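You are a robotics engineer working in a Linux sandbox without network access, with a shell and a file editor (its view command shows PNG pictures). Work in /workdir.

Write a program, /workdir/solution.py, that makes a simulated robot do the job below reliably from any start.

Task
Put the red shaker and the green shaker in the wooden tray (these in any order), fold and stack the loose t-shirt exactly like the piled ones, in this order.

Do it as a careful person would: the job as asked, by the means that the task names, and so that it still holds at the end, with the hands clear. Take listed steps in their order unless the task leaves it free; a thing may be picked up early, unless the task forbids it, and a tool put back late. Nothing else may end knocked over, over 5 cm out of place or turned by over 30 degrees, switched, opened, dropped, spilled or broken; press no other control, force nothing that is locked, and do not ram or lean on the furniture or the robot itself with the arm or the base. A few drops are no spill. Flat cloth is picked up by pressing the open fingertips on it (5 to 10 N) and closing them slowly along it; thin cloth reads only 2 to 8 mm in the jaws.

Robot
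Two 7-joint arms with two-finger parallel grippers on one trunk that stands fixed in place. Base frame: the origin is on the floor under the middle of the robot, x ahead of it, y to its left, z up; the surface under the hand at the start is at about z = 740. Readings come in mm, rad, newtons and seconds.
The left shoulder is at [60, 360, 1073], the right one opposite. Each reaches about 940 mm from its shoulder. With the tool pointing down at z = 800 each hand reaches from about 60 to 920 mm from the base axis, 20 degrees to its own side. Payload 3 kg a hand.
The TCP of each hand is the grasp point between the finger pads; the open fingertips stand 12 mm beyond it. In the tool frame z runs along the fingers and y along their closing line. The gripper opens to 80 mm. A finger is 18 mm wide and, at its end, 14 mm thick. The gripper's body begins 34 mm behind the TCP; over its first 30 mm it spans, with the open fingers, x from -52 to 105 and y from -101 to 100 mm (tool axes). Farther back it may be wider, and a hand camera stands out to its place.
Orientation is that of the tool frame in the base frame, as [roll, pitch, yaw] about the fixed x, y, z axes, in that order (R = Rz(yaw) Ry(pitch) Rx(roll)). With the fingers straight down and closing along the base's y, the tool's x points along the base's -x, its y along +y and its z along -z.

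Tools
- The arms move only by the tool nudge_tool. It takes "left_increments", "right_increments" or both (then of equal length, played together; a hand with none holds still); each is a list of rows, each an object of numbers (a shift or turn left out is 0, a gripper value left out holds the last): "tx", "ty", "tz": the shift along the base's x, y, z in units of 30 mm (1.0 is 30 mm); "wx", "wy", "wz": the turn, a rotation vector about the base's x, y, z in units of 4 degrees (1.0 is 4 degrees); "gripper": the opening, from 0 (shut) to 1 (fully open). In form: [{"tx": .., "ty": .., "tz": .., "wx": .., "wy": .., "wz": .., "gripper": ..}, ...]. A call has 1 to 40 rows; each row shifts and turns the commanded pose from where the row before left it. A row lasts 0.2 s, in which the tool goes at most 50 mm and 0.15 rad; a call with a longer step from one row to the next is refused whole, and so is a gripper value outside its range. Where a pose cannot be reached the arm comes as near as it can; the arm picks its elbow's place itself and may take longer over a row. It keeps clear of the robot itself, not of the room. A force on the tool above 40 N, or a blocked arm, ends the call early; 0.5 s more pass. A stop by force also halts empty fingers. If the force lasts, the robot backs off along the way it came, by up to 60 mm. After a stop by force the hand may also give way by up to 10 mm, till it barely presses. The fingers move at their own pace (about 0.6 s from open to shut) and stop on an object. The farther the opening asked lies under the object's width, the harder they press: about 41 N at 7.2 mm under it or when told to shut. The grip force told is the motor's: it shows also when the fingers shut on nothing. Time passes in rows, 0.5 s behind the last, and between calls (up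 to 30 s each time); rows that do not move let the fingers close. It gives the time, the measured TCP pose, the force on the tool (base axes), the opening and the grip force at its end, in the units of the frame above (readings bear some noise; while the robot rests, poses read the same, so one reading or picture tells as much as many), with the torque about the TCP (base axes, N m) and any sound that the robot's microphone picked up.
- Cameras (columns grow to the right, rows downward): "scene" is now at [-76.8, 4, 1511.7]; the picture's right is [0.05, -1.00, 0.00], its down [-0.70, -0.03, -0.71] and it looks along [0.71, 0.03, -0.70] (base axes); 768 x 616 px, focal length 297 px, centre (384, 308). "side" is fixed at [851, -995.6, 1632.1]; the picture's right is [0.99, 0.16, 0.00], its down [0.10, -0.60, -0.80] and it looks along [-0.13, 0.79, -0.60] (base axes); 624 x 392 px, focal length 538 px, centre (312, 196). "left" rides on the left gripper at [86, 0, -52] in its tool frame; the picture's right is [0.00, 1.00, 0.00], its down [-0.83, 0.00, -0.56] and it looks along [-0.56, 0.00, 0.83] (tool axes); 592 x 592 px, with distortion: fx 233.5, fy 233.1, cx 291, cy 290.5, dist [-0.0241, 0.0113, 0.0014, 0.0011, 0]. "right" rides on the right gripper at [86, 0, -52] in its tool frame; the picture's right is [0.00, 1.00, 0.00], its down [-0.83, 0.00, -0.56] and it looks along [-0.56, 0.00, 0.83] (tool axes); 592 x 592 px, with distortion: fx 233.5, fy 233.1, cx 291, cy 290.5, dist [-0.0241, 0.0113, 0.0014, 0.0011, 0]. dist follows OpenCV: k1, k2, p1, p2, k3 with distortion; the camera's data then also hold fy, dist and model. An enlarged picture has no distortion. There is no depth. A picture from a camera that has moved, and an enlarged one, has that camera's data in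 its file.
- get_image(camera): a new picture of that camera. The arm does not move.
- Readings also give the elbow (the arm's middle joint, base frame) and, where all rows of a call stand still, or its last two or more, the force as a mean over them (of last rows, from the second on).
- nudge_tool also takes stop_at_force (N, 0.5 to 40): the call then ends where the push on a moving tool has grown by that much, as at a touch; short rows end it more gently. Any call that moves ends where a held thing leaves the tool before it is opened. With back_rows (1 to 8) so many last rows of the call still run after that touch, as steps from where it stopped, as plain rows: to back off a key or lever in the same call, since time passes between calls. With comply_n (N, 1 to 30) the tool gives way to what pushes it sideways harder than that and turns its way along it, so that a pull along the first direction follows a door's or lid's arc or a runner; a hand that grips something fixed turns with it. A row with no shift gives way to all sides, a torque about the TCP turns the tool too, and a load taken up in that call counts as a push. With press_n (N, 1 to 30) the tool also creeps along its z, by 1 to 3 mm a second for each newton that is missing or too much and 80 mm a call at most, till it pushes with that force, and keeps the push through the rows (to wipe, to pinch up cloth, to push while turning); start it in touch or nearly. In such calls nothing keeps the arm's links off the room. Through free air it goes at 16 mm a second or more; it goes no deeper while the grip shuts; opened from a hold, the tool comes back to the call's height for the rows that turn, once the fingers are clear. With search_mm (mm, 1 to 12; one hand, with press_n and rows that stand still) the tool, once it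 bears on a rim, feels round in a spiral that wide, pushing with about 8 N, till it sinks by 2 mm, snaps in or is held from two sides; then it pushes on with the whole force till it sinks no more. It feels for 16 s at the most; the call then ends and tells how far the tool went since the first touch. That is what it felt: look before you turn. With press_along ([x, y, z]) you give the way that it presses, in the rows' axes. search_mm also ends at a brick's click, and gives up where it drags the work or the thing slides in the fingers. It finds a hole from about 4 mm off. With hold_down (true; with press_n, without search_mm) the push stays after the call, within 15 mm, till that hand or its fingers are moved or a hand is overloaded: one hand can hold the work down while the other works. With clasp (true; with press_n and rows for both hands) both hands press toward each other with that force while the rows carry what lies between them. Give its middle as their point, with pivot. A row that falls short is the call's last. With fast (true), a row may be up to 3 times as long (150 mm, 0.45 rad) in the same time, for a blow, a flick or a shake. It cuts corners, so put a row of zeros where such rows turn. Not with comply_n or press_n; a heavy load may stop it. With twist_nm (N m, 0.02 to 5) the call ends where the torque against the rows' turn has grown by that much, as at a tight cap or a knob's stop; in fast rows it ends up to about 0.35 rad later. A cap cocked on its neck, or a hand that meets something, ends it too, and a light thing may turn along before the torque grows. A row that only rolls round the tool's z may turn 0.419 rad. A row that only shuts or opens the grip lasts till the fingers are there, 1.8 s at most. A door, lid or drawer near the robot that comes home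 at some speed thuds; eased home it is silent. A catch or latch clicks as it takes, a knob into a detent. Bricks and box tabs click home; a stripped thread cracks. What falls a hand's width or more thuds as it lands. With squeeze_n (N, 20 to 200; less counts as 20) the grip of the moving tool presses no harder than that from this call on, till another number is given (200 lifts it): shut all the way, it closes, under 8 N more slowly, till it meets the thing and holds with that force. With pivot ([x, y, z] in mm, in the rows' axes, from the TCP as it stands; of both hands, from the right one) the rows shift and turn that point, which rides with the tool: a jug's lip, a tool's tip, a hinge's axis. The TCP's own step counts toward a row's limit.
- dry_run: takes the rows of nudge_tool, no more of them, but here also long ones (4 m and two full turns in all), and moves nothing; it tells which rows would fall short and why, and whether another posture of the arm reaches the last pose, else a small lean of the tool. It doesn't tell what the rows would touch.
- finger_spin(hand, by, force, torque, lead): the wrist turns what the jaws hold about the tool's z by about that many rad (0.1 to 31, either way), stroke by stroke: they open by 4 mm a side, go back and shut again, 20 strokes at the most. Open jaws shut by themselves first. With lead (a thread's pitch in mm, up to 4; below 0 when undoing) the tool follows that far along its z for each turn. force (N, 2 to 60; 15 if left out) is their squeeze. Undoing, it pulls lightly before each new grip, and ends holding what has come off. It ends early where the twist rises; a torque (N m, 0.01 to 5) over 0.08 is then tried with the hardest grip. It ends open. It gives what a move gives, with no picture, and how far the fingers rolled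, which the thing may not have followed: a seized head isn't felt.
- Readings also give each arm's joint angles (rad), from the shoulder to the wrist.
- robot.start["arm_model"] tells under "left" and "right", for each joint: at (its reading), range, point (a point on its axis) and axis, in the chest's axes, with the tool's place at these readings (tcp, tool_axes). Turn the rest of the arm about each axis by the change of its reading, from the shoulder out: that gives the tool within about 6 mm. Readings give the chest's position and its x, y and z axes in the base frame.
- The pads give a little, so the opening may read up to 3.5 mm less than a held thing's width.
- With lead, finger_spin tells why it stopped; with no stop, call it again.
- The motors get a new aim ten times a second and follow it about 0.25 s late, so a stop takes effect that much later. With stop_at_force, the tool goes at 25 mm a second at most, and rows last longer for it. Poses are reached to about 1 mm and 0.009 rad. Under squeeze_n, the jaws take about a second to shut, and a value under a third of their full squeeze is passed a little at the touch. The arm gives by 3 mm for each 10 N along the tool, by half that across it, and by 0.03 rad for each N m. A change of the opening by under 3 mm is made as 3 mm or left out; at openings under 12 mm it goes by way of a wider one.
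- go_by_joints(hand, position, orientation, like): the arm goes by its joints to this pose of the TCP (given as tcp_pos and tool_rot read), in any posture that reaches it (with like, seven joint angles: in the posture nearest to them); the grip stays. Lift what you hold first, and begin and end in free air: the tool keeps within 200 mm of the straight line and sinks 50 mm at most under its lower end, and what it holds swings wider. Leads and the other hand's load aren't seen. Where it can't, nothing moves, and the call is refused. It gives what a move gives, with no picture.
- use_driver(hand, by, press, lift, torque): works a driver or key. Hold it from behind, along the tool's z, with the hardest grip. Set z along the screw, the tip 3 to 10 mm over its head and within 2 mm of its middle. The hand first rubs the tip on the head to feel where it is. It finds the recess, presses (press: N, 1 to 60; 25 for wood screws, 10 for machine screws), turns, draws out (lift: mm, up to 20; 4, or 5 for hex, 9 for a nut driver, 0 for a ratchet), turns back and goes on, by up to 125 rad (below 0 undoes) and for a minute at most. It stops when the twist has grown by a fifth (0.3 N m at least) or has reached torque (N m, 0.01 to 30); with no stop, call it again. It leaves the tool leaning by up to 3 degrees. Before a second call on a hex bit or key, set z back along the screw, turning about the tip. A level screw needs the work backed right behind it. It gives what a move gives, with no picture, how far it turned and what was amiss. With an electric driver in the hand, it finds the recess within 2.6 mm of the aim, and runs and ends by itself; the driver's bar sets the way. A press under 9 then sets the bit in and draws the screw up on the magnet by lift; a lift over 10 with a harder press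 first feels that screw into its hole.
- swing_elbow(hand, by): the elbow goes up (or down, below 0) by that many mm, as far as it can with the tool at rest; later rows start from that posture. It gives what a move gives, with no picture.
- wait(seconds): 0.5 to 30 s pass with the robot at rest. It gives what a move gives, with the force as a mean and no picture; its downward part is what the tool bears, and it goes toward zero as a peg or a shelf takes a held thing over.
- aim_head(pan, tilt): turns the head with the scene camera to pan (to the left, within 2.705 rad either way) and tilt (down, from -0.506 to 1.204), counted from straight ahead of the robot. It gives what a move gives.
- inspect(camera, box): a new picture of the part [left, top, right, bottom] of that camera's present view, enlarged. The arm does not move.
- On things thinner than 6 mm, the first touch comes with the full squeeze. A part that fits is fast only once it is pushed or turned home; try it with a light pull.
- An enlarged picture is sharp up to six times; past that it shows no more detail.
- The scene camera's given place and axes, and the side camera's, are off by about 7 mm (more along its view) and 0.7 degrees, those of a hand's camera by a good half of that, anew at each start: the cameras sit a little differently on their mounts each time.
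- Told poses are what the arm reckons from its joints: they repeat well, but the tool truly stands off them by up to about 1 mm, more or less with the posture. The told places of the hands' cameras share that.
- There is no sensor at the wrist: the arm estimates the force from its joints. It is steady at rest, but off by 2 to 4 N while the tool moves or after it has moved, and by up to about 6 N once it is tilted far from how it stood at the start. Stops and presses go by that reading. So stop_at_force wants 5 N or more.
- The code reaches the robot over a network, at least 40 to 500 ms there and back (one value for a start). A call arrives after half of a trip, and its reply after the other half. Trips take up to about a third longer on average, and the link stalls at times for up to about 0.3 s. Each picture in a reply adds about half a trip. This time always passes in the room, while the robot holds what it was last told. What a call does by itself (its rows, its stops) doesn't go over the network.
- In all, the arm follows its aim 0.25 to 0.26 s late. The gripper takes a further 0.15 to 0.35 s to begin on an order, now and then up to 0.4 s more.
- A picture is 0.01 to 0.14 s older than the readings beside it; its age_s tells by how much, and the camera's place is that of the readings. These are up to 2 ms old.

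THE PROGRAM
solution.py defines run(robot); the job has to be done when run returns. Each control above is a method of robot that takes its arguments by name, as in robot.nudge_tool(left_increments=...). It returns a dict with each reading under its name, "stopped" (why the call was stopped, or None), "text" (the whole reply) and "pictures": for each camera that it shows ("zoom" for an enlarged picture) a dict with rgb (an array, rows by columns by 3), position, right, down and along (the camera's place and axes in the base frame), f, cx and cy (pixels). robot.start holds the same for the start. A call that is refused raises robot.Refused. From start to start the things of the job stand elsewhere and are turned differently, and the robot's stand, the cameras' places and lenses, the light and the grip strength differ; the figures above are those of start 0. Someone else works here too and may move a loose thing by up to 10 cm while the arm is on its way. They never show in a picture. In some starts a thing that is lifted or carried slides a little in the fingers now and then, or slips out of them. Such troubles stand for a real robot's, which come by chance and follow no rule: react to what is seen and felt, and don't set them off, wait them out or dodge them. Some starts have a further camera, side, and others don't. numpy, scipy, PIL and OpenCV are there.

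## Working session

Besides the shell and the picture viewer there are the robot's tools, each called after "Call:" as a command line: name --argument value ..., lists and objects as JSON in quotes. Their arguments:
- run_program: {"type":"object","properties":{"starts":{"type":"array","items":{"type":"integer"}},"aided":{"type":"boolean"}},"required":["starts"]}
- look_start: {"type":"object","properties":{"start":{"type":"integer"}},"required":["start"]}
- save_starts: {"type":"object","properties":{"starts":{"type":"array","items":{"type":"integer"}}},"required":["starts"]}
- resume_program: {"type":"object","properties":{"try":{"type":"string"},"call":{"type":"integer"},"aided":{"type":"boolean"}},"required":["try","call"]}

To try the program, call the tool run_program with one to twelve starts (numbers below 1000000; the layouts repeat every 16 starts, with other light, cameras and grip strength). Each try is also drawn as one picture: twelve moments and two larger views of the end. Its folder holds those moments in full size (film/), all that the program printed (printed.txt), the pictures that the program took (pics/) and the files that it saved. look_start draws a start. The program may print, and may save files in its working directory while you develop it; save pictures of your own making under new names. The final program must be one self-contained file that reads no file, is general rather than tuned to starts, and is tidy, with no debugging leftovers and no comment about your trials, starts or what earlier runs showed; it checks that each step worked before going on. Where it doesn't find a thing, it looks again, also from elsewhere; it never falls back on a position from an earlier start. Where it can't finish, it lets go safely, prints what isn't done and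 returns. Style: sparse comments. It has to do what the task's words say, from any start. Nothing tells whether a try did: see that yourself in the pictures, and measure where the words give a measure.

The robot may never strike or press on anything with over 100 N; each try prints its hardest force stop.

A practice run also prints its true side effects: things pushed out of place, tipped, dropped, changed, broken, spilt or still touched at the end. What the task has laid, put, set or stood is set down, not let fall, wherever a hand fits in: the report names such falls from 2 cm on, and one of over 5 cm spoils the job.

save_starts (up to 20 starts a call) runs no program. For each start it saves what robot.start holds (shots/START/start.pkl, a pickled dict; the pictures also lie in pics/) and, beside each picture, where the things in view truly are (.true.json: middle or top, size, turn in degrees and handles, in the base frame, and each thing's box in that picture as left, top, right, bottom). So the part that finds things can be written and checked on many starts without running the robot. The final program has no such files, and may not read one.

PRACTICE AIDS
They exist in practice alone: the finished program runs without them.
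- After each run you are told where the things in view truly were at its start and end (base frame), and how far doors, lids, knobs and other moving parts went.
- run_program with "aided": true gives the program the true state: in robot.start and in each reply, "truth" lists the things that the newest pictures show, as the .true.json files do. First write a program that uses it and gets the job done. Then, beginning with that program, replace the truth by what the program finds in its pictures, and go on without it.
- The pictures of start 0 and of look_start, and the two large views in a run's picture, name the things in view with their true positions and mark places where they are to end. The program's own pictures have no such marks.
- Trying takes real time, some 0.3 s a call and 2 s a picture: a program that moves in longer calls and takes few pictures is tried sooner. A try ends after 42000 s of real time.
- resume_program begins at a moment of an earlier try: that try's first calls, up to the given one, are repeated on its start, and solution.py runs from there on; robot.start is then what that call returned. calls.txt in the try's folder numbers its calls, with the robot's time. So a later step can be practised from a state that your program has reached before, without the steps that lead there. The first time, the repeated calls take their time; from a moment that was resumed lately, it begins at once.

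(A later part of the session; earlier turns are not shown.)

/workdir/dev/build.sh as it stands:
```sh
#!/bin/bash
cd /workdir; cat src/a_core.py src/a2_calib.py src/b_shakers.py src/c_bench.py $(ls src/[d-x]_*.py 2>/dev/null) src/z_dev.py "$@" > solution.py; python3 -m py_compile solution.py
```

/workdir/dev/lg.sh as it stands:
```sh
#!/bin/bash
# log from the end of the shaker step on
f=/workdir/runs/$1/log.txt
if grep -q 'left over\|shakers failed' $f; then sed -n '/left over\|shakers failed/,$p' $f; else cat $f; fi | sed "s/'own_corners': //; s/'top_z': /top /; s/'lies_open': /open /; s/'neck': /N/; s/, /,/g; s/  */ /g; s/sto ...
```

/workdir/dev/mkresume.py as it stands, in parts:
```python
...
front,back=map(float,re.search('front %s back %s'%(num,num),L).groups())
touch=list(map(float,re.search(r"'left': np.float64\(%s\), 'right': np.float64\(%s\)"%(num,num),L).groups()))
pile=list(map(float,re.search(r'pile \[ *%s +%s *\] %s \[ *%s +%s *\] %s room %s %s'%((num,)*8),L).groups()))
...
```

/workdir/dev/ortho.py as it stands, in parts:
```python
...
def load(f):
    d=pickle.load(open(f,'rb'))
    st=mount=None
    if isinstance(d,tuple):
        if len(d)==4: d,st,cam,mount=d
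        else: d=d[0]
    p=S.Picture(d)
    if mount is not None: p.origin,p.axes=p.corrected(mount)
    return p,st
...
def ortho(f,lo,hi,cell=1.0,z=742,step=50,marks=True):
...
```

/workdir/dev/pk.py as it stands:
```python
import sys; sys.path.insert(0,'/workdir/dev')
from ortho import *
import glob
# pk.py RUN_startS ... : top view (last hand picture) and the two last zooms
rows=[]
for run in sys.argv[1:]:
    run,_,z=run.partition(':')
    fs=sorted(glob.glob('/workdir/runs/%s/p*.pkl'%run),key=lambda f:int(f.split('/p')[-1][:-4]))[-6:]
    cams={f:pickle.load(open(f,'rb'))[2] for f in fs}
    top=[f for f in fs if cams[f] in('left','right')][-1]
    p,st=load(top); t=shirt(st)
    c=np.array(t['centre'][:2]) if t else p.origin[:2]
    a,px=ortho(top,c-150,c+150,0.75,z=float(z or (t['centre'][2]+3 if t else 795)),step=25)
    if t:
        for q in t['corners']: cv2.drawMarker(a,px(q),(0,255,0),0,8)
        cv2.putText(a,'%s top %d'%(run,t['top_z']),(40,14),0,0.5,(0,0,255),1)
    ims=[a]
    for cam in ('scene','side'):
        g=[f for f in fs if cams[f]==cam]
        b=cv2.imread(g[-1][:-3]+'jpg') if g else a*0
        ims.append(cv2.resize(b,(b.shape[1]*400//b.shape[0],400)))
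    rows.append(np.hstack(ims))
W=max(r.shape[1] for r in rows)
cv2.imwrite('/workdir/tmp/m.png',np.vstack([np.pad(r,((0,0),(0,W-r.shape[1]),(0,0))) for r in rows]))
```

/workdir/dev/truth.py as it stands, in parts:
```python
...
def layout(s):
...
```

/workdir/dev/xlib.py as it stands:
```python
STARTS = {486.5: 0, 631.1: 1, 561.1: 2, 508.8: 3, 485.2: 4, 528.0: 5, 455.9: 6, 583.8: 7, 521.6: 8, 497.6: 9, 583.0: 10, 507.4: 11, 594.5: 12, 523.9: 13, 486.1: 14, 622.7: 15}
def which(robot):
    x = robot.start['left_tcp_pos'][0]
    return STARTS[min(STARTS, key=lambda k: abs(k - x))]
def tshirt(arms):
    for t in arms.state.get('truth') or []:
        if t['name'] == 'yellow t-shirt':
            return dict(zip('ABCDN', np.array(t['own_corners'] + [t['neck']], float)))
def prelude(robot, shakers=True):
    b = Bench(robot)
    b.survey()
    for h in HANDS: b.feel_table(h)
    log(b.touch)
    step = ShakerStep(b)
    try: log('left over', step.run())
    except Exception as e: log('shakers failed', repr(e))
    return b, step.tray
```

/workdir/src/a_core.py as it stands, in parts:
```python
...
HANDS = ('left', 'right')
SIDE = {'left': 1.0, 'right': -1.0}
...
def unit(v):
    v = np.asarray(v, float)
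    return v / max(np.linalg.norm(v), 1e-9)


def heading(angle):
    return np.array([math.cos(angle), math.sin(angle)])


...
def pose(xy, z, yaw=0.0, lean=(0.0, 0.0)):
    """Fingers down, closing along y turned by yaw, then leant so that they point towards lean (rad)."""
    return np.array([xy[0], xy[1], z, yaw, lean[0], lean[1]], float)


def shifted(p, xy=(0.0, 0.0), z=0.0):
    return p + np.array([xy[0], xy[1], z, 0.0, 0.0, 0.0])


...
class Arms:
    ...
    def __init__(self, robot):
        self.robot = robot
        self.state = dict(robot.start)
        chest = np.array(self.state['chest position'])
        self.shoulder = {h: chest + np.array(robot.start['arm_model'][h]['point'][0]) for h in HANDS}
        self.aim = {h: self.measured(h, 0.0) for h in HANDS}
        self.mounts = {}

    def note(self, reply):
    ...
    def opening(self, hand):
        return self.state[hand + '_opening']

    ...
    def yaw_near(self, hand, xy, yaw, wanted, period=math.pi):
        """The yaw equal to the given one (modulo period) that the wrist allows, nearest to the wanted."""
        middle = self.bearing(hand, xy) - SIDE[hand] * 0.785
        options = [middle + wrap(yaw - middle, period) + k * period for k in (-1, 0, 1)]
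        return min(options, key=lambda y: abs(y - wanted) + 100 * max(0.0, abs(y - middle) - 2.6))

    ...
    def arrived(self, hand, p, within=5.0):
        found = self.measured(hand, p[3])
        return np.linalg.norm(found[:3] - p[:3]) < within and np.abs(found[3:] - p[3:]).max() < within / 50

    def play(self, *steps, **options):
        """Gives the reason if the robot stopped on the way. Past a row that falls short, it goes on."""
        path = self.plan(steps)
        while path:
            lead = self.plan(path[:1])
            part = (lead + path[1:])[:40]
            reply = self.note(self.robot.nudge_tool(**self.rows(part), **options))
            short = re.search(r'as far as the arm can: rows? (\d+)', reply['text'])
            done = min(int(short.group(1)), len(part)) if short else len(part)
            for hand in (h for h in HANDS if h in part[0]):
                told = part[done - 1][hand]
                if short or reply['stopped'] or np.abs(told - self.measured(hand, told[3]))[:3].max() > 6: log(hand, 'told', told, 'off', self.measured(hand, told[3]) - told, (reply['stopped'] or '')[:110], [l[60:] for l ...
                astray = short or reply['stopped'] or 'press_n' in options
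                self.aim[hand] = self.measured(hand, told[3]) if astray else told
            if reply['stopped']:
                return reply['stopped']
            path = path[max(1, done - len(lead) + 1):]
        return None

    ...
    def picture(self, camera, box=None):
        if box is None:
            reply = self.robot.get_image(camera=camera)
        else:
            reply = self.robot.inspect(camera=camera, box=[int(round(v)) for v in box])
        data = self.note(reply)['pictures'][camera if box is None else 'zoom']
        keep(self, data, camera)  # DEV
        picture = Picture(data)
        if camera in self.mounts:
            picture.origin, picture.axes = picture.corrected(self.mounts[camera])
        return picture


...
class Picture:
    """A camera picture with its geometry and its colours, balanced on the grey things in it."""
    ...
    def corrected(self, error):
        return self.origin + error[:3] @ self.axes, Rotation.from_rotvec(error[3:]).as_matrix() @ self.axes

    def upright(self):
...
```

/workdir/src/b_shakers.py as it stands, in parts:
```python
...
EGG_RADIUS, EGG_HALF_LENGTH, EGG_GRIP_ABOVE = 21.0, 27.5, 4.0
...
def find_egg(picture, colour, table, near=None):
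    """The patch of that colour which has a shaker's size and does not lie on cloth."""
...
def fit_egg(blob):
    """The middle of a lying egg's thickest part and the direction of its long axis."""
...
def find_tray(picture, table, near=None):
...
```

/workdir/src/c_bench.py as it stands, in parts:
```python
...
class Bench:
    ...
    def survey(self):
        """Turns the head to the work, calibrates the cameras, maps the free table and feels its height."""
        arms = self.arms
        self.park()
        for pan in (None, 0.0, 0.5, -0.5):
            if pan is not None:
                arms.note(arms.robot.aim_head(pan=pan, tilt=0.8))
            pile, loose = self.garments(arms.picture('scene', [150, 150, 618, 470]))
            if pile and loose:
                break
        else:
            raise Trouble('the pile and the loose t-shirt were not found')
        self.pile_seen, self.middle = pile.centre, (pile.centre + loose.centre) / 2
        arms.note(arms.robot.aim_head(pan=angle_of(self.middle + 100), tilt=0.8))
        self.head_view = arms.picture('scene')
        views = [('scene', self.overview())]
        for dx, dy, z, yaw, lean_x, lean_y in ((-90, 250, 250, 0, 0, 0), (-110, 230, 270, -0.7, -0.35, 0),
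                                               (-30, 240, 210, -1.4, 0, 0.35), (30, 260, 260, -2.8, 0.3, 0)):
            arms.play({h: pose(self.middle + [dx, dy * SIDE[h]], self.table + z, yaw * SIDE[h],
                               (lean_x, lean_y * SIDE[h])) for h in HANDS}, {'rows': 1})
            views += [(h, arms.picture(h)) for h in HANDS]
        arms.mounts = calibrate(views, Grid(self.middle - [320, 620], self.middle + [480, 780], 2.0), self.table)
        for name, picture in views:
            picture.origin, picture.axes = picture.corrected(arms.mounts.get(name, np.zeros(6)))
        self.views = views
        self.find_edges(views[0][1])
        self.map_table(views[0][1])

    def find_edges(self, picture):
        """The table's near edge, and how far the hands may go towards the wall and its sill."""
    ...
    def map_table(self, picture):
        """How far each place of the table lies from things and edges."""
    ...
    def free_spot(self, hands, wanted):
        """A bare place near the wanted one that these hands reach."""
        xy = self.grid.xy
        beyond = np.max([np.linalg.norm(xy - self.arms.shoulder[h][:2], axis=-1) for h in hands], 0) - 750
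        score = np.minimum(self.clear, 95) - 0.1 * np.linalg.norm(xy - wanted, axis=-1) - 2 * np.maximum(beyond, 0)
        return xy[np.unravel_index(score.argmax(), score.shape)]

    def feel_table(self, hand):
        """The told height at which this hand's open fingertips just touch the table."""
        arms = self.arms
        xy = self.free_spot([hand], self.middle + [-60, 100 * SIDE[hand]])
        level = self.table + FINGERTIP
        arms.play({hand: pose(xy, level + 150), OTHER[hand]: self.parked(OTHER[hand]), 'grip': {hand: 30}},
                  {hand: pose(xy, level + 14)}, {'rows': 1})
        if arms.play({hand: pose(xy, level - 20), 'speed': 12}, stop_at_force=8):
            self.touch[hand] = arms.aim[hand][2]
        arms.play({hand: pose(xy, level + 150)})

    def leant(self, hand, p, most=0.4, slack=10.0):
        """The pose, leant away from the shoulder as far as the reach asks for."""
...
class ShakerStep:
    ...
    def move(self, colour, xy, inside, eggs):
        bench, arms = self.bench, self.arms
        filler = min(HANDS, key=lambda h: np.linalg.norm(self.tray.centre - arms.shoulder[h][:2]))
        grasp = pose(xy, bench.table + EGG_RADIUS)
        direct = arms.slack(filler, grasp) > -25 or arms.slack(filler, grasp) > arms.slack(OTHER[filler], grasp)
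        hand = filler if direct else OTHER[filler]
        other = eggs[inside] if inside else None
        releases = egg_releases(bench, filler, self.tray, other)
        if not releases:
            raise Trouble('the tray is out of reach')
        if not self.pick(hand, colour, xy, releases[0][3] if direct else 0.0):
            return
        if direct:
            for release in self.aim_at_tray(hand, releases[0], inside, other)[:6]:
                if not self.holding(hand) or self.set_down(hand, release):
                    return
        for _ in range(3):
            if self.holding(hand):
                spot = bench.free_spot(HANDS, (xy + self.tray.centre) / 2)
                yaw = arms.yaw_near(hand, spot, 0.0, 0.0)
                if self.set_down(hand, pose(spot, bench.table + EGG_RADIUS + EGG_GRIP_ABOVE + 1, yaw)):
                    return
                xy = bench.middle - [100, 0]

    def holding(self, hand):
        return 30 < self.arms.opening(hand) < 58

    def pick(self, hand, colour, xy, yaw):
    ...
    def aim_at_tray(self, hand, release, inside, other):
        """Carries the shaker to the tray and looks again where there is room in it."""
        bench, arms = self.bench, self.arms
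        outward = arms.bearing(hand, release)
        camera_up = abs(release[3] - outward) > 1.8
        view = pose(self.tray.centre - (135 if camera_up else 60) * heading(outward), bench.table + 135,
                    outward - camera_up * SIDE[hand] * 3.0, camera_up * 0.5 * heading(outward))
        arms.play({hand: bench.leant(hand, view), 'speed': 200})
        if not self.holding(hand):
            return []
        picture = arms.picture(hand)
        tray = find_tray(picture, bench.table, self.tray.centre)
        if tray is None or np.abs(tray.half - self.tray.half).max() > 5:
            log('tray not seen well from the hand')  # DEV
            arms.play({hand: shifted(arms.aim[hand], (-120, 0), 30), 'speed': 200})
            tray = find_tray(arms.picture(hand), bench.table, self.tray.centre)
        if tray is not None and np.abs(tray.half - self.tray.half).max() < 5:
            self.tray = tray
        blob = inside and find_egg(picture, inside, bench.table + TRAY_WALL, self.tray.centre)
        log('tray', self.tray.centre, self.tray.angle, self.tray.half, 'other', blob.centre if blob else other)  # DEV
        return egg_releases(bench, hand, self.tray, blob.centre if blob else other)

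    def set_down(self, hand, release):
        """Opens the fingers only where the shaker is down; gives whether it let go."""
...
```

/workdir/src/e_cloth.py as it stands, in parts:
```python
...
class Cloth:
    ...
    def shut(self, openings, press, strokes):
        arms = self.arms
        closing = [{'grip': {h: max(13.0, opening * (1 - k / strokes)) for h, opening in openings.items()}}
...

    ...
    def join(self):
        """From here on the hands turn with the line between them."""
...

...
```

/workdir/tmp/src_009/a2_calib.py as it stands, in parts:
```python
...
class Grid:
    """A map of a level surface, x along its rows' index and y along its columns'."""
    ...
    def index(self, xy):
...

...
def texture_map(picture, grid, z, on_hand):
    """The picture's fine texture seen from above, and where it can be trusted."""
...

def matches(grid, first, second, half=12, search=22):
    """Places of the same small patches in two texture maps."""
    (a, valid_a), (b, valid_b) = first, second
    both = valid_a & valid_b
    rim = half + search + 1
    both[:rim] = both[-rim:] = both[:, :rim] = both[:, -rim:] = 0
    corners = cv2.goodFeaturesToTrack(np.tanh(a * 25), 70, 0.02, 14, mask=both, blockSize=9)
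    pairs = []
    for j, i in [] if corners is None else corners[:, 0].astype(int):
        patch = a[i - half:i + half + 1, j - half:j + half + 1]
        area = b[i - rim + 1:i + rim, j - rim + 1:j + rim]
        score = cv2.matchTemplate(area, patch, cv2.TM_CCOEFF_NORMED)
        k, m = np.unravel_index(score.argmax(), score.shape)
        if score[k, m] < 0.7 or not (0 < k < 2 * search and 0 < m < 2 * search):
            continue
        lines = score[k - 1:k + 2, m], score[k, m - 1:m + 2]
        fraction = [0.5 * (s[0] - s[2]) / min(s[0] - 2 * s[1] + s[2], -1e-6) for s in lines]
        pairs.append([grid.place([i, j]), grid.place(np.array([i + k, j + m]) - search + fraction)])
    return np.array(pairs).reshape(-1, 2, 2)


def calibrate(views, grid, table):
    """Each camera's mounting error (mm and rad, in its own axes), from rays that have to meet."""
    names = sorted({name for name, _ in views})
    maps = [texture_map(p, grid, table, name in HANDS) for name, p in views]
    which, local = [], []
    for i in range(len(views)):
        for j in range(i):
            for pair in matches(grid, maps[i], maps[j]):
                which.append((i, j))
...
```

```bash
cd /workdir; cat > dev/t_cal2.py <<'E'
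import sys,pickle,glob,os; sys.path.insert(0,'dev')
CAL=os.environ.get('CAL','src/a2_calib.py')
exec(''.join(open(f).read() for f in ('src/a_core.py',CAL,'src/b_shakers.py','src/z_dev.py')))
INFO=[]
def log(*a): INFO.append(a)
from truth import layout
def loadviews(d):
    views=[]; T=None
    for k in range(3,12):
        o=pickle.load(open(f'{d}/p{k:02d}.pkl','rb'))
        views.append(('scene' if k==3 else HANDS[k%2],Picture(o[0])))
        if k==3 and o[1].get('truth'): T={t['name']:t for t in o[1]['truth']}
    return views,T
def runs():
    seen=set()
    for d in sorted(glob.glob('runs/0*_start*'),reverse=True):
        s=int(d.split('start')[1].split('_')[0])
        if s in seen or not os.path.exists(d+'/p11.pkl') or int(d[5:8]) in (11,12,13): continue
        seen.add(s); yield s,d
def errors(P,T):
    out=[]
    for c in ('red','green'):
        t=T.get(c+' shaker')
        b=t and find_egg(P,c,740,np.array(t['centre'][:2]))
        if b and b.solidity>0.95: out.append(fit_egg(b)[0]-t['centre'][:2])
    tr=find_tray(P,740); t=T.get('shaker tray') or T.get('wooden tray')
    if tr and t: out.append(tr.centre-(t.get('top') or t['centre'])[:2])
    return np.array(out).reshape(-1,2)
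if __name__=='__main__':
  allr=[]
  for s,d in runs():
    if len(sys.argv)>1 and str(s) not in sys.argv[1:]: continue
    views,T=loadviews(d); T={**layout(s),**(T or {})}
    c=np.array(T['yellow t-shirt']['centre'][:2])+[-65,-200]
    e0=errors(views[0][1],T)
    t0=time.time(); M=calibrate(views,Grid(c-[320,620],c+[480,780],2.0),740.); dt=time.time()-t0
    for n,P in views: P.origin,P.axes=P.corrected(M[n])
    e=errors(views[0][1],T); eh={h:np.vstack([errors(P,T) for n,P in views if n==h]) for h in HANDS}
    allr.append(np.linalg.norm(e.mean(0)))
    print(s,'%.1fs'%dt,'before',e0.mean(0).round(),'after',e.round().tolist(),[ (h[0],np.median(v,0).round().tolist()) for h,v in eh.items() if len(v)],*INFO[-1][1:6])
  print('mean',np.mean(allr),'max',np.max(allr))
E
python3 dev/t_cal2.py
```

```text
4 1.5s before [15.  2.] after [[-2.0, 0.0]] [('l', [-1.0, -2.0]), ('r', [-3.0, -6.0])] 689 meet 422 flat 109
15 1.4s before [13. -1.] after [[-6.0, 0.0], [-3.0, 1.0]] [('l', [-3.0, 1.0]), ('r', [-1.0, -1.0])] 744 meet 428 flat 131
0 1.4s before [10. 11.] after [[-1.0, -2.0], [1.0, -0.0]] [('l', [-0.0, -1.0]), ('r', [-1.0, -5.0])] 691 meet 368 flat 174
2 1.4s before [-22.  11.] after [[0.0, 1.0]] [('l', [-4.0, 0.0]), ('r', [-0.0, -1.0])] 672 meet 416 flat 160
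13 1.4s before [ 39. -19.] after [[13.0, -4.0], [16.0, -8.0]] [('l', [4.0, 0.0]), ('r', [-3.0, -3.0])] 691 meet 319 flat 82
11 1.4s before [-38.  -2.] after [[-6.0, -0.0]] [('l', [1.0, -1.0]), ('r', [-3.0, -1.0])] 729 meet 404 flat 141
6 1.5s before [-2. -7.] after [[-2.0, -2.0], [-2.0, -0.0]] [('l', [-2.0, -2.0]), ('r', [-0.0, -6.0])] 730 meet 443 flat 161
5 1.5s before [-1. 12.] after [[-2.0, -0.0]] [('l', [1.0, 3.0]), ('r', [-0.0, 0.0])] 657 meet 415 flat 165
3 1.5s before [-18. -10.] after [[-3.0, -1.0]] [('l', [1.0, -2.0]), ('r', [2.0, -3.0])] 727 meet 431 flat 154
9 1.2s before [-17.   5.] after [[0.0, -4.0], [-2.0, -1.0]] [('l', [1.0, -3.0]), ('r', [0.0, -5.0])] 753 meet 438 flat 185
7 1.5s before [-4.  1.] after [[-5.0, 0.0], [-3.0, 3.0], [-1.0, 0.0]] [('l', [-2.0, 2.0]), ('r', [-1.0, 0.0])] 746 meet 460 flat 176
12 1.5s before [  4. -11.] after [[-2.0, -4.0], [-3.0, -2.0]] [('l', [-1.0, -3.0]), ('r', [-3.0, -4.0])] 703 meet 427 flat 142
10 1.3s before [ 8. 17.] after [[-4.0, 2.0]] [('l', [-1.0, 3.0]), ('r', [-2.0, -0.0])] 663 meet 431 flat 189
1 1.0s before [10. -2.] after [[-1.0, 0.0]] [('l', [-1.0, -1.0]), ('r', [1.0, -2.0])] 673 meet 426 flat 181
31 1.4s before [ 9. 13.] after [[-2.0, -0.0], [-3.0, 2.0]] [('l', [-2.0, 1.0]), ('r', [-3.0, -1.0])] 721 meet 446 flat 149
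29 1.5s before [ 18. -21.] after [[-2.0, -1.0], [-3.0, -2.0]] [('l', [-0.0, 0.0]), ('r', [-2.0, -4.0])] 661 meet 387 flat 139
27 1.4s before [  1. -17.] after [[-5.0, -4.0], [1.0, -6.0], [-3.0, -2.0]] [('l', [0.0, -1.0]), ('r', [-1.0, -3.0])] 595 meet 334 flat 79
22 1.4s before [-23.  16.] after [[-3.0, -2.0], [-4.0, 2.0]] [('l', [-3.0, 1.0]), ('r', [-2.0, -2.0])] 725 meet 458 flat 223
20 1.5s before [-24.   3.] after [[-4.0, 1.0]] [('l', [1.0, -2.0]), ('r', [-2.0, -3.0])] 714 meet 428 flat 162
19 1.4s before [ 27. -13.] after [[-2.0, 0.0]] [('l', [2.0, -2.0]), ('r', [0.0, -4.0])] 664 meet 424 flat 157
mean 3.628743712759724 max 15.780075241644957
```

```bash
cd /workdir; python3 - <<'E'
s=open('src/a2_calib.py').read()
i=s.index('def calibrate(')
s=s[:i]+'''def sight_lines(views, grid, table, search):
    """Pairs of views, and the rays (in each camera's own axes) along which they see the same patch."""
    maps = [texture_map(p, grid, table, name in HANDS) for name, p in views]
    which, local = [], []
    for i in range(len(views)):
        for j in range(i):
            for pair in matches(grid, maps[i], maps[j], search):
                which.append((i, j))
                local.append([views[k][1].axes @ unit(np.append(xy, table) - views[k][1].origin)
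                              for k, xy in zip((i, j), pair)])
    return np.array(which), np.array(local)


def calibrate(views, grid, table):
    """Each camera's mounting error (mm and rad, in its own axes), from rays that have to meet."""
    names = sorted({name for name, _ in views})
    spread = np.array([[3.0, 3.0, 4.0, 0.006, 0.006, 0.006] if n in HANDS else [7, 7, 10, 0.012, 0.012, 0.012]
                       for n in names])

    def mounts(v):
        return dict(zip(names, v.reshape(-1, 6) * spread))

    def corrected(v):
        return [(name, p.corrected(mounts(v)[name])) for name, p in views]

    def gaps(v):
        pictures = [p for _, p in corrected(v)]
        origins, axes = np.array([p.origin for p in pictures])[which], np.array([p.axes for p in pictures])[which]
        rays = np.einsum('nki,nkij->nkj', local, axes)
        hits = origins[..., :2] + rays[..., :2] * (table - origins[..., 2:]) / rays[..., 2:]
        across = np.cross(rays[:, 0], rays[:, 1])
        across /= np.linalg.norm(across, axis=1, keepdims=True)
        return np.sum((origins[:, 0] - origins[:, 1]) * across, 1), hits[:, 0] - hits[:, 1]

    def residuals(v):
        gap, offset = gaps(v)
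        return np.concatenate([meet * gap / 1.5, (flat[:, None] * offset / 2).ravel(), v])

    v = np.zeros(spread.size)
    for search, scales in ((34, ((10, 0), (6, 0), (3, 0), (1.5, 0), (1, 6), (1, 3))),
                           (16, ((3, 0), (1.5, 6), (1, 3), (0.7, 2), (0.7, 1.2), (0.7, 1.2)))):
        which, local = sight_lines(corrected(v), grid, table, search)
        for scale, level in scales if len(which) >= 40 else ():
            gap, offset = gaps(v)
            meet = 1 / (1 + (gap / scale) ** 2)
            flat = 1 / (1 + np.sum(offset ** 2, 1) / level ** 2) if level else np.zeros(len(gap))
            v = optimize.least_squares(residuals, v, max_nfev=4).x
    gap, offset = gaps(v); log('calib', len(gap), 'meet', (np.abs(gap) < 1).sum(), 'flat', (np.linalg.norm(offset, axis=1) < 1.5).sum(), v)  # DEV
    return mounts(v)
'''
s=s.replace("def matches(grid, first, second, half=12, search=22):","def matches(grid, first, second, search, half=12):")
open('src/a2_calib.py','w').write(s)
s=open('src/a_core.py').read()
s=s.replace('''        return self.origin + error[:3] @ self.axes, Rotation.from_rotvec(error[3:]).as_matrix() @ self.axes
''','''        picture = copy.copy(self)
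        picture.origin = self.origin + error[:3] @ self.axes
        picture.axes = Rotation.from_rotvec(error[3:]).as_matrix() @ self.axes
        return picture
''')
s=s.replace('''        picture = Picture(data)
        if camera in self.mounts:
            picture.origin, picture.axes = picture.corrected(self.mounts[camera])
        return picture
''','''        return Picture(data).corrected(self.mounts.get(camera, np.zeros(6)))
''')
open('src/a_core.py','w').write(s)
s=open('src/c_bench.py').read()
s=s.replace('''        for name, picture in views:
            picture.origin, picture.axes = picture.corrected(arms.mounts.get(name, np.zeros(6)))
        self.views = views
        self.find_edges(views[0][1])
        self.map_table(views[0][1])
''','''        picture = views[0][1].corrected(arms.mounts['scene'])
        self.find_edges(picture)
        self.map_table(picture)
''')
open('src/c_bench.py','w').write(s)
s=open('dev/t_cal2.py').read()
s=s.replace("for n,P in views: P.origin,P.axes=P.corrected(M[n])","views=[(n,P.corrected(M[n])) for n,P in views]")
open('dev/t_cal2.py','w').write(s)
s=open('dev/ortho.py').read()
s=s.replace("p.origin,p.axes=p.corrected(mount)","p=p.corrected(mount)")
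open('dev/ortho.py','w').write(s)
E
grep -n 'corrected\|\.views' dev/*.py src/*.py | cut -c1-150; python3 dev/t_cal2.py
```

```text
dev/ortho.py:11:    if mount is not None: p=p.corrected(mount)
dev/t_cal.py:14:            if mode: P.origin,P.axes=P.corrected(M[n])
dev/t_cal2.py:37:    views=[(n,P.corrected(M[n])) for n,P in views]
dev/t_pile.py:14:        if r[2] in mounts: p.origin,p.axes=p.corrected(mounts[r[2]])
dev/x.py:9:    r=raw[k]; p=S.Picture(r[0]); p.origin,p.axes=p.corrected(mounts[r[2]])
src/a2_calib.py:90:    def corrected(v):
src/a2_calib.py:91:        return [(name, p.corrected(mounts(v)[name])) for name, p in views]
src/a2_calib.py:94:        pictures = [p for _, p in corrected(v)]
src/a2_calib.py:109:        which, local = sight_lines(corrected(v), grid, table, search)
src/a_core.py:211:        return Picture(data).corrected(self.mounts.get(camera, np.zeros(6)))
src/a_core.py:234:    def corrected(self, error):
src/c_bench.py:67:        picture = views[0][1].corrected(arms.mounts['scene'])
4 3.0s before [15.  2.] after [[-2.0, 0.0]] [('l', [-0.0, -3.0]), ('r', [-3.0, -6.0])] 642 meet 418 flat 122
15 2.7s before [13. -1.] after [[-6.0, 1.0], [-3.0, 1.0]] [('l', [-3.0, 1.0]), ('r', [-1.0, -1.0])] 695 meet 414 flat 133
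0 2.7s before [10. 11.] after [[-1.0, -2.0], [1.0, -1.0]] [('l', [-0.0, -1.0]), ('r', [-0.0, -4.0])] 689 meet 443 flat 188
2 2.0s before [-22.  11.] after [[0.0, 1.0]] [('l', [-4.0, 1.0]), ('r', [-1.0, -1.0])] 634 meet 396 flat 154
13 2.1s before [ 39. -19.] after [[-2.0, 1.0], [-3.0, 0.0]] [('l', [4.0, -0.0]), ('r', [-2.0, -3.0])] 746 meet 473 flat 163
11 2.1s before [-38.  -2.] after [[-5.0, -0.0]] [('l', [1.0, -1.0]), ('r', [-3.0, -1.0])] 680 meet 399 flat 141
6 2.2s before [-2. -7.] after [[-3.0, -2.0], [-2.0, -1.0]] [('l', [-2.0, -1.0]), ('r', [-0.0, -5.0])] 688 meet 432 flat 151
5 2.1s before [-1. 12.] after [[-2.0, -0.0]] [('l', [1.0, 3.0]), ('r', [-0.0, -0.0])] 631 meet 433 flat 158
3 2.2s before [-18. -10.] after [[-3.0, -0.0]] [('l', [1.0, -2.0]), ('r', [1.0, -3.0])] 675 meet 424 flat 151
9 2.2s before [-17.   5.] after [[-0.0, -4.0], [-3.0, -1.0]] [('l', [1.0, -3.0]), ('r', [-0.0, -6.0])] 676 meet 438 flat 188
7 2.1s before [-4.  1.] after [[-6.0, 0.0], [-4.0, 3.0], [-2.0, 0.0]] [('l', [-3.0, 2.0]), ('r', [-1.0, 0.0])] 755 meet 470 flat 182
12 2.0s before [  4. -11.] after [[-2.0, -4.0], [-3.0, -2.0]] [('l', [-0.0, -3.0]), ('r', [-2.0, -4.0])] 678 meet 436 flat 161
10 2.0s before [ 8. 17.] after [[-4.0, 1.0]] [('l', [-1.0, 3.0]), ('r', [-1.0, -0.0])] 695 meet 477 flat 195
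1 2.0s before [10. -2.] after [[-2.0, 0.0]] [('l', [-1.0, -1.0]), ('r', [0.0, -2.0])] 611 meet 408 flat 181
31 2.1s before [ 9. 13.] after [[-3.0, -1.0], [-4.0, 1.0]] [('l', [-2.0, 1.0]), ('r', [-3.0, -2.0])] 679 meet 435 flat 153
29 2.2s before [ 18. -21.] after [[-3.0, -1.0], [-4.0, -1.0]] [('l', [-0.0, -0.0]), ('r', [-2.0, -4.0])] 679 meet 438 flat 150
27 2.4s before [  1. -17.] after [[-7.0, -1.0], [0.0, -2.0], [-4.0, -1.0]] [('l', [1.0, -0.0]), ('r', [-1.0, -4.0])] 600 meet 386 flat 113
22 2.0s before [-23.  16.] after [[-3.0, -2.0], [-4.0, 1.0]] [('l', [-3.0, 1.0]), ('r', [-2.0, -2.0])] 654 meet 465 flat 231
20 2.3s before [-24.   3.] after [[-4.0, 1.0]] [('l', [1.0, -2.0]), ('r', [-2.0, -3.0])] 641 meet 413 flat 169
19 2.3s before [ 27. -13.] after [[-2.0, 0.0]] [('l', [2.0, -2.0]), ('r', [0.0, -4.0])] 660 meet 438 flat 159
mean 3.134290086043602 max 5.1346144528219915
```

```bash
cd /workdir; dev/build.sh; for s in 0 15; do dev/lg.sh 014_start$s 420 | grep -v 'travel\|follow' | tail -17 | grep -v ' p[0-9][0-9] ' | sed 's/np.float64//g'; done; python3 dev/pk.py 014_start0 014_start15
```

```text
[299.2|4180] hanging print 562 [265.75 -14.58] holds [[12.0,112.0],[410.0,73.0]] beyond 34 low edge [-164.26 -155.14 -143.22]
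[313.3|4421] fit strip score 1286 origin [575.91 360.76] angle -89 matched 0.96 area 76
[313.3|4421] widths [(10,(-92.0),(105.0)),(65,(-92.0),(94.0)),(120,(-90.0),(86.0)),(175,(-87.0),(84.0)),(230,(-86.0),(84.0)),(285,(-82.0),(88.0)),(340,(-83.0),(85.0))] ends -3.6169212764771075 428.5087571144673 print [264.42 -3.8 ] beyond 17
[334.1|4515] down l[640. 158. 762.] o54.0 f0 F[2.5 0.4 0.4] r[513. 157. 762.] o54.0 f0 F[ 2.7 -0.5 2.3]
[343.5|4840] shut l[638. 157. 759.] o6.7 f16 F[1.8 1.1 9.7] r[516. 158. 759.] o7.4 f17 F[ 2.9 -2.1 10.4]
[343.5|4840] stacking drag 50 span 122.13952715863705 {'left': 54,'right': 54}
[349.7|5070] over pile l[ 762. -174. 989.] o6.3 f13 F[-1.3 -0.5 -1.6] r[ 757. -307. 988.] o7.0 f15 F[-0.6 2.9 0.8]
[353.3|5250] on pile l[ 512. -156. 812.] o6.3 f14 F[ 2.5 -0.1 -0.6] r[ 502. -288. 810.] o7.0 f15 F[3.4 1.8 3. ]
[380.7|5430] stack [ 3.87 -1.87] 0.01 [5.11 2.8 ] height 26.0 mark [-38.49 -12.42] [ 17.3 -12.88] beyond 21 [18. 20. 20. 16. 3. 9. 14. 15. 16. 17. 15. 10. 18. 19. 19. 20.]
[380.7|5430] pushed back 0.0
[380.7|5430] done
[380.7|5430] [{'name': 'yellow t-shirt','centre': [594.0,-232.0,795.0],'corners': [[482.0,-303.0,799.0],[687.0,-338.0,779.0],[707.0,-146.0,798.0],[500.0,-141.0,801.0]],top 815.0}]
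[405.5|6242] fit strip score 1336 origin [561.15 191.48] angle -90 matched 1.00 area 75
[405.5|6242] widths [(10,(-92.0),(94.0)),(65,(-92.0),(91.0)),(120,(-90.0),(88.0)),(175,(-88.0),(88.0)),(230,(-86.0),(85.0)),(285,(-84.0),(86.0)),(340,(-85.0),(85.0))] ends 0.42777282387415183 424.74527212393264 print [266.1 -0.89] beyond 4
[427.3|6322] down l[626. -12. 762.] o54.0 f0 F[ 1. -2. 0.2] r[496. -12. 763.] o54.0 f0 F[-0.5 -1.5 2.2]
[437.0|6714] shut l[624. -13. 758.] o7.8 f15 F[ 0. -0.1 9.7] r[499. -11. 759.] o7.5 f15 F[ 0.1 -1.1 9.5]
[437.0|6714] stacking drag 50 span 126.4205522711673 {'left': 54,'right': 54}
[443.0|6971] left told [ 606.25 -317.39 993.53 -1.45 0.13 -0.47] off [-1.95 1.09 -6.83 -0.01 -0.01 -0. ] []
[443.0|6971] over pile l[ 604. -316. 987.] o6.6 f11 F[ 0.1 -1.9 0.3] r[ 620. -453. 990.] o7.2 f14 F[ 0. -1.1 -0.8]
[447.8|7166] on pile l[ 351. -343. 808.] o6.8 f11 F[ 2.1 -2.2 3.9] r[ 365. -478. 812.] o7.2 f14 F[-0.8 -0.3 2.2]
[450.6|7277] left told [ 321.75 -346.75 883.81 -1.45 0.38 -0.31] off [-0.95 1.65 -6.51 -0.01 -0. -0. ] []
[477.9|7366] stack [ 3.98 -1.17] 0.06 [7.04 5.07] height 26.0 mark [-44.69 -4.88] [11.01 -5.33] beyond 34 [20. 17. 27. 33. 34. 7. 11. 13. 12. 18. 20. 16. 10. 13. 18. 24.]
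[477.9|7366] pushed back 0.0
[477.9|7366] done
[477.9|7366] [{'name': 'yellow t-shirt','centre': [448.0,-401.0,795.0],'corners': [[341.0,-328.0,792.0],[354.0,-501.0,806.0],[568.0,-475.0,796.0],[528.0,-279.0,795.0]],top 816.0},{'name': 'folded yellow t-shirt','centre': [451.0,-403.0,771.0],'size': [189.0,229.0,21.0],'yaw': -84.0},{'name': 'folded yellow t-shirt','centre': [463.0,-394.0,750.0],'size': [189.0,229.0,21.0],'yaw': -87.0}]
```

View /workdir/tmp/m.png

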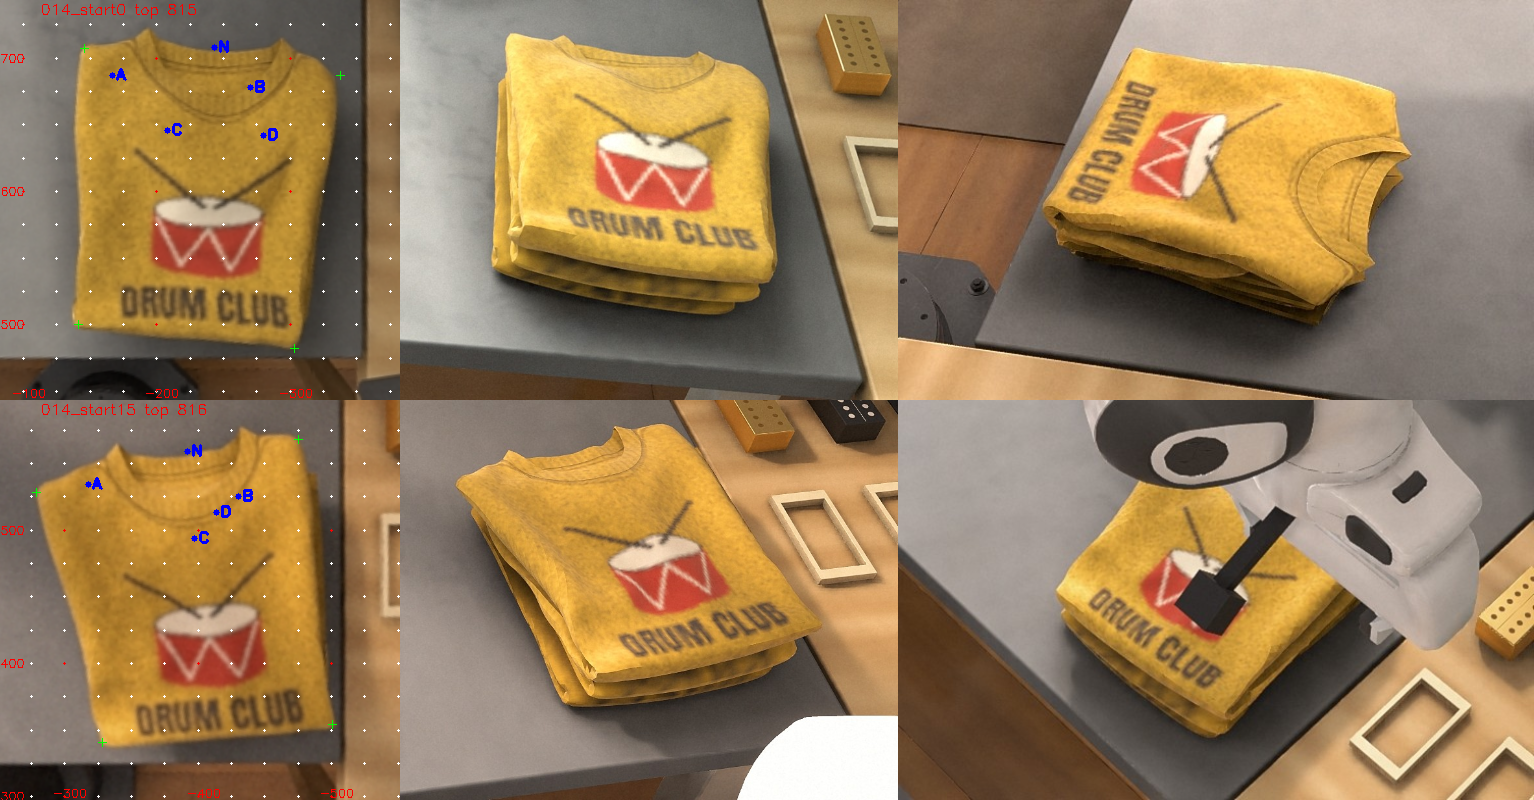

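```bash
cd /workdir; cp -r src /workdir/tmp/src_014; python3 - <<'E'
def sub(f, a, b, n=1):
    s=open(f).read(); assert s.count(a)>=1, (f,a); open(f,'w').write(s.replace(a,b) if n==0 else s.replace(a,b,n))
# ---- core
sub('src/a_core.py',"""                astray = short or reply['stopped'] or 'press_n' in options
""","""                astray = short or reply['stopped'] or 'press_n' in options or not self.arrived(hand, told, 3)
""")
# ---- tray view
sub('src/c_bench.py',"""        view = pose(self.tray.centre - (135 if camera_up else 60) * heading(outward), bench.table + 135,
                    outward - camera_up * SIDE[hand] * 3.0, camera_up * 0.5 * heading(outward))
        arms.play({hand: bench.leant(hand, view), 'speed': 200})
        if not self.holding(hand):
            return []
        picture = arms.picture(hand)
        tray = find_tray(picture, bench.table, self.tray.centre)
        if tray is None or np.abs(tray.half - self.tray.half).max() > 5:
            log('tray not seen well from the hand')  # DEV
            arms.play({hand: shifted(arms.aim[hand], (-120, 0), 30), 'speed': 200})
            tray = find_tray(arms.picture(hand), bench.table, self.tray.centre)
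        if tray is not None and np.abs(tray.half - self.tray.half).max() < 5:
            self.tray = tray
""","""        # The held shaker hides what lies on the side away from the camera.
        for short, height in ((135, 135), (250, 165)) if camera_up else ((30, 170), (-30, 220)):
            view = pose(self.tray.centre - short * heading(outward), bench.table + height,
                        outward - camera_up * SIDE[hand] * 3.0, (0.5 if camera_up else 0.35) * heading(outward))
            arms.play({hand: bench.leant(hand, view), 'speed': 200})
            if not self.holding(hand):
                return []
            picture = arms.picture(hand)
            tray = find_tray(picture, bench.table, self.tray.centre)
            if tray is not None and np.abs(tray.half - self.tray.half).max() < 5:
                self.tray = tray
                break
            log('tray not seen well from the hand', tray and tray.half, self.tray.half)  # DEV
""")
sub('src/c_bench.py',"""        for _ in range(3):
            if self.holding(hand):
                spot = bench.free_spot(HANDS, (xy + self.tray.centre) / 2)
                yaw = arms.yaw_near(hand, spot, 0.0, 0.0)
                if self.set_down(hand, pose(spot, bench.table + EGG_RADIUS + EGG_GRIP_ABOVE + 1, yaw)):
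                    return
                xy = bench.middle - [100, 0]

    def holding(self, hand):
        return 30 < self.arms.opening(hand) < 58
""","""        self.put_down((xy + self.tray.centre) / 2)

    def holding(self, hand):
        return self.arms.shut[hand] and 30 < self.arms.opening(hand) < 58

    def put_down(self, near=None):
        \"\"\"Sets what a hand still holds on a bare place that both hands reach.\"\"\"
        bench = self.bench
        for hand in HANDS:
            for xy in (bench.middle if near is None else near, bench.middle - [100, 0], bench.middle + [-100, 200]):
                if self.holding(hand):
                    spot = bench.free_spot(HANDS, xy)
                    self.set_down(hand, pose(spot, bench.table + EGG_RADIUS + EGG_GRIP_ABOVE + 1,
                                             self.arms.yaw_near(hand, spot, 0.0, 0.0)))
""")
sub('src/c_bench.py',"inside, other)[:6]:","inside, other)[:4]:")
sub('src/a_core.py',"""        self.mounts = {}
""","""        self.shut = dict.fromkeys(HANDS, False)
        self.mounts = {}
""")
sub('src/a_core.py',"""            done = min(int(short.group(1)), len(part)) if short else len(part)
""","""            done = min(int(short.group(1)), len(part)) if short else len(part)
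            for step in part[:done]:
                self.shut.update({h: opening == 0 for h, opening in step.get('grip', {}).items()})
""")
sub('src/c_bench.py',"""        if arms.play({hand: pose(xy, level - 20), 'speed': 12}, stop_at_force=8):
            self.touch[hand] = arms.aim[hand][2]
        arms.play({hand: pose(xy, level + 150)})
""","""        touched = arms.play({hand: pose(xy, level - 20), 'speed': 12}, stop_at_force=8)
        self.touch[hand] = arms.aim[hand][2]
        arms.play({hand: pose(xy, level + 150)})
        return bool(touched) and abs(self.touch[hand] - level) < 6
""")
E
grep -n 'feel_table' src/* dev/xlib.py dev/mock.py; grep -h 'left.: np.float64' runs/0*/log.txt | sed 's/np.float64//g' | cut -d' ' -f2- | sort | uniq -c | sort -k3 | awk '{printf "%s %s; ", $3,$5}'; cat dev/mock.py
```

```text
src/c_bench.py:106:    def feel_table(self, hand):
dev/xlib.py:12:    for h in HANDS: b.feel_table(h)
(751.9), (752.2)}; (752.0), (751.9)}; (752.0), (752.2)}; (752.0), (752.5)}; (752.1), (752.6)}; (752.1), (752.9)}; (752.15), (752.1)}; (752.2), (751.9)}; (752.2), (752.5)}; (752.2), (752.6)}; (752.3), (752.1)}; (752.3), (752.5)}; (752.4), (752.3)}; (752.4), (752.4)}; (752.4), (752.6)}; (752.44), (752.87)}; (752.5), (752.4)}; (752.59), (752.2)}; (752.6), (752.1)}; (752.6), (752.3)}; (752.61), (753.5699999999999)}; (752.7), (752.3)}; (753.2), (752.5)}; (753.63), (752.6)}; edge (213.79970961031924),; edge (213.90584532019753),; {'left': 'right':; {'left': 'right':; {'left': 'right':; {'left': 'right':; {'left': 'right':; {'left': 'right':; import sys,pickle,cv2,numpy as np,math,os,warnings; warnings.simplefilter('ignore')
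sys.path.insert(0,'/workdir'); sys.path.insert(0,'/workdir/dev')
import solution as S
from truth import layout
from scipy.spatial.transform import Rotation as R
os.makedirs('/workdir/tmp/mock',exist_ok=True); os.chdir('/workdir/tmp/mock')
OFF=[(0,0),(0,0),(0,100),(-50,-150),(-100,-300),(0,100),(0,100),(0,50),(0,100),(0,0),(0,-100),(0,150),(0,0),(-100,-200),(0,100),(-150,-150)]
class Robot:
    class Refused(Exception): pass
    def __init__(s,k):
        s.start=pickle.load(open('/workdir/shots/%d/start.pkl'%k,'rb')); s.st={a:b for a,b in s.start.items() if a!='pictures'}
        s.T=layout(k); s.off=np.array(OFF[k],float); s.arms=None; s.step=None; s.worst=[]; s.printed=None
        c=np.array(s.T['yellow t-shirt']['centre'][:2]); s.shirt=c+np.array([(86,-103),(0,-115),(-30,-70),(-80,-60),(-106,40),(-50,75),(-30,135),(50,100),(80,50)],float)
        s.lays=0; s.stacked=0; t=s.T['pile_top']; s.pile=[np.array(t['centre'][:2]),math.radians(t['yaw']+90)]
    def dry_run(s,**k): return {'text':'ok'}
    def go_by_joints(s,hand,position,orientation,like):
        assert len(like)==7; s.st[hand+'_tcp_pos']=position; s.st[hand+'_tool_rot']=orientation; s.st['t']+=3; s.st[hand+'_joint angles']=like
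        s.arms.state.update(s.st); q=s.arms.measured(hand,0.)
        if s.arms.slack(hand,q)<2: s.worst.append(('travel',hand,q.round(2)))
        return {**s.st,'stopped':None,'text':''}
    def nudge_tool(s,left_increments=None,right_increments=None,**opt):
        n=0; low={}
        for h,rows in (('left',left_increments),('right',right_increments)):
            if rows is None: continue
            n=len(rows); assert 0<n<=40
            p=np.array(s.st[h+'_tcp_pos'],float); r=R.from_euler('xyz',s.st[h+'_tool_rot'])
            for row in rows:
                d=np.array([row.get(k,0) for k in ('tx','ty','tz')])*30; w=np.radians(np.array([row.get(k,0) for k in ('wx','wy','wz')])*4)
                assert np.isfinite(d).all() and np.linalg.norm(d)<=50 and np.linalg.norm(w)<=0.15,(d,w)
                p=p+d; r=R.from_rotvec(w)*r
                if 'gripper' in row:
                    was=s.st[h+'_opening']; s.st[h+'_opening']=row['gripper']*80 or 5.0
                    if was<10 and row['gripper']>0 and h=='right': s.event='open'
                s.st[h+'_tcp_pos']=p.tolist(); s.st[h+'_tool_rot']=r.as_euler('xyz').tolist()
                if s.arms:
                    s.arms.state.update(s.st); q=s.arms.measured(h,0.); sl=s.arms.slack(h,q)
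                    if np.linalg.norm(q[:2]-s.arms.shoulder[h][:2])<290: low[h+' near']=(0,q.round())
                    if sl<2 and sl<low.get(h,(9,))[0]: low[h]=(round(sl),q.round(2))
                    pushing=sys._getframe(2).f_code.co_name=='push_pile'
                    if pushing and q[2]<775:
                        tip=q[:2]+12*r.apply([0,0,1])[:2]; rel=S.relative(tip,*s.pile); over=90+14-abs(rel[1])
                        if over>0: s.pile[0]=s.pile[0]-np.sign(rel[1])*over*S.leftward(S.heading(s.pile[1]))
                    elif s.step and s.step.cloth.hits(q): low[h+' hits']=(0,q.round(2))
        s.st['t']+=n*0.2+0.7
        if low: S.log('  !!',low); s.worst.append(low)
        return {**s.st,'stopped':None,'text':''}
    def render(s,d):
        p=S.Picture({**d,'rgb':np.zeros(d['shape'],np.uint8)}); im=np.full(d['shape'],(120,80,50),np.uint8)
        def poly(pts,col,z=None):
            pts=np.asarray(pts,float)
            if z is not None: pts=np.column_stack([pts,np.full(len(pts),z)])
            cv2.fillPoly(im,[p.project(pts).round().astype(np.int32)],col)
        g=np.array([(x,y) for x,y in [(450,y) for y in range(-370,591,40)]+[(1100,y) for y in range(591,-371,-40)]],float)
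        poly(g+s.off,(150,150,150),740)
        c,a=s.pile
        top=770+25*s.stacked
        box=S.placed([(x*98,y*90,z) for x in(-1,1) for y in(-1,1) for z in (745,top)],c,a)
        cv2.fillPoly(im,[cv2.convexHull(p.project(box).round().astype(np.int32))],(230,190,70))
        poly(S.placed([(-75,-32),(-75,32),(-43,32),(-43,-32)],c,a),(220,60,50),top+4)
        st=s.step
        if s.stacked: return im
        if st:
            cl=st.cloth; L,Rr=(cl.tip(h) for h in S.HANDS); hold=[cl.holds([h]) for h in S.HANDS]
            if all(hold):
                z=s.arms.aim['left'][2]-12; P=S.placed(S.joined(S.folded_half(90,80),S.HALF_PATTERN),np.array([z-75,L[1]+15]),-math.pi/2); poly([[Rr[0],q[1],q[0]] for q in P],(230,190,70))
                if s.lays!=3: poly([[Rr[0],L[1]-245+dy,z-dz] for dy,dz in((-16,50),(16,50),(16,114),(-16,114))],(220,60,50))
                return im
        poly(s.shirt,(230,190,70),743)
        if s.printed is not None: poly(s.printed,(220,60,50),748)
        return im
    def pic(s,camera,box=None):
        if camera=='scene':
            d=dict(s.start['pictures']['scene']); d['shape']=(616,768,3)
            if box:
                k=min(768/(box[2]-box[0]),616/(box[3]-box[1])); d['f']*=k; d['cx']=(d['cx']-box[0])*k; d['cy']=(d['cy']-box[1])*k
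        elif camera=='side': d=dict(s.start['pictures']['side']); d['shape']=(392,624,3)
        else:
            d=dict(s.start['pictures'][camera]); r=R.from_euler('xyz',s.st[camera+'_tool_rot']); d['shape']=(592,592,3)
            d.update(position=np.array(s.st[camera+'_tcp_pos'])+r.apply([86,0,-52]),right=r.apply([0,1,0]),down=r.apply([-0.829,0,-0.559]),along=r.apply([-0.559,0,0.829]))
        d['rgb']=s.render(d); s.st['t']+=0.3
        return {**s.st,'pictures':{camera if box is None else 'zoom':d}}
    def get_image(s,camera): return s.pic(camera)
    def inspect(s,camera,box): return s.pic(camera,box)
class FakeTray: room=S.Tray.room
def go(k,variant=None):
    open('log.txt','w').close(); S.CLOCK[2]=0; S.V.clear(); S.V.update(rounds=6); S.V.update(variant or {})
    r=Robot(k); b=S.Bench(r); r.arms=b.arms
    b.middle=(np.array(r.T['pile_top']['centre'][:2])+r.T['yellow t-shirt']['centre'][:2])/2
    b.pile_seen=np.array(r.T['pile_top']['centre'][:2]); b.head_view=b.arms.picture('scene'); b.front,b.back=450+r.off[0],985+r.off[0]; b.touch=dict.fromkeys(S.HANDS,752.2)
    tray=FakeTray(); tray.centre=np.array(r.T['shaker tray']['top'][:2]); tray.angle=math.radians(r.T['shaker tray']['yaw']); tray.half=np.array([75,55.])
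    st=getattr(S,'DevStep',S.ShirtStep)(b,tray); r.step=st; cl=st.cloth
    old=cl.let_go
    def let_go(*a,**kw):
        L,Rr=(cl.tip(h) for h in S.HANDS); who=sys._getframe(1).f_code.co_name; old(*a,**kw); r.lays+=1
        if who=='spread' and kw.get('hands'): r.shirt=L+np.array([(25,-10),(80,250),(20,480),(-70,300),(-25,-10)],float)
        elif who=='spread':
            r.shirt=S.placed(np.array([S.HEM,S.ARMPIT,S.CUFF,S.SLEEVE,S.SHOULDER,S.NECK,(420,22),(420,-22),(432,-53),(380,-142),(305,-254),(228,-191),(240,-157),(150,-100)],float)*[1,-1]-[0,-155],L+[10,15],math.radians(-139))
        elif who=='lay_from_side': r.shirt=S.placed(S.joined(S.HALF_PATTERN,S.folded_half(90,80)),np.array([L[0]+75,L[1]+15]),-math.pi/2)
        elif who=='fold_sides':
            o=np.array([L[0]-76,L[1]+15]); r.shirt=S.placed(S.joined(S.folded_half(93,80),S.folded_half(93,80)),o,-math.pi/2)
            r.printed=S.placed([(245,-32),(245,32),(280,32),(280,-32)],o,-math.pi/2)
        elif who=='stack': r.stacked=1
    cl.let_go=let_go
    try: st.run(); res='ok'
    except S.Trouble as e: res=repr(e)
    L=open('log.txt').read()
    print(k,res,'t %.0f'%r.st['t'],r.lays,'pushed %.0f'%st.pushed,[l.split('] ',1)[1][:40] for l in L.split('\n') if 'stacking' in l or 'pushed' in l],r.worst[:4])
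    return L
if __name__=='__main__':
    ks=[int(a) for a in sys.argv[1:]]
    for k in ks: L=go(k)
    if len(ks)==1: print('\n'.join(l[:170] for l in L.split('\n')[:200] if not any(w in l for w in (' None','travel','follow','down','shut'))))
```

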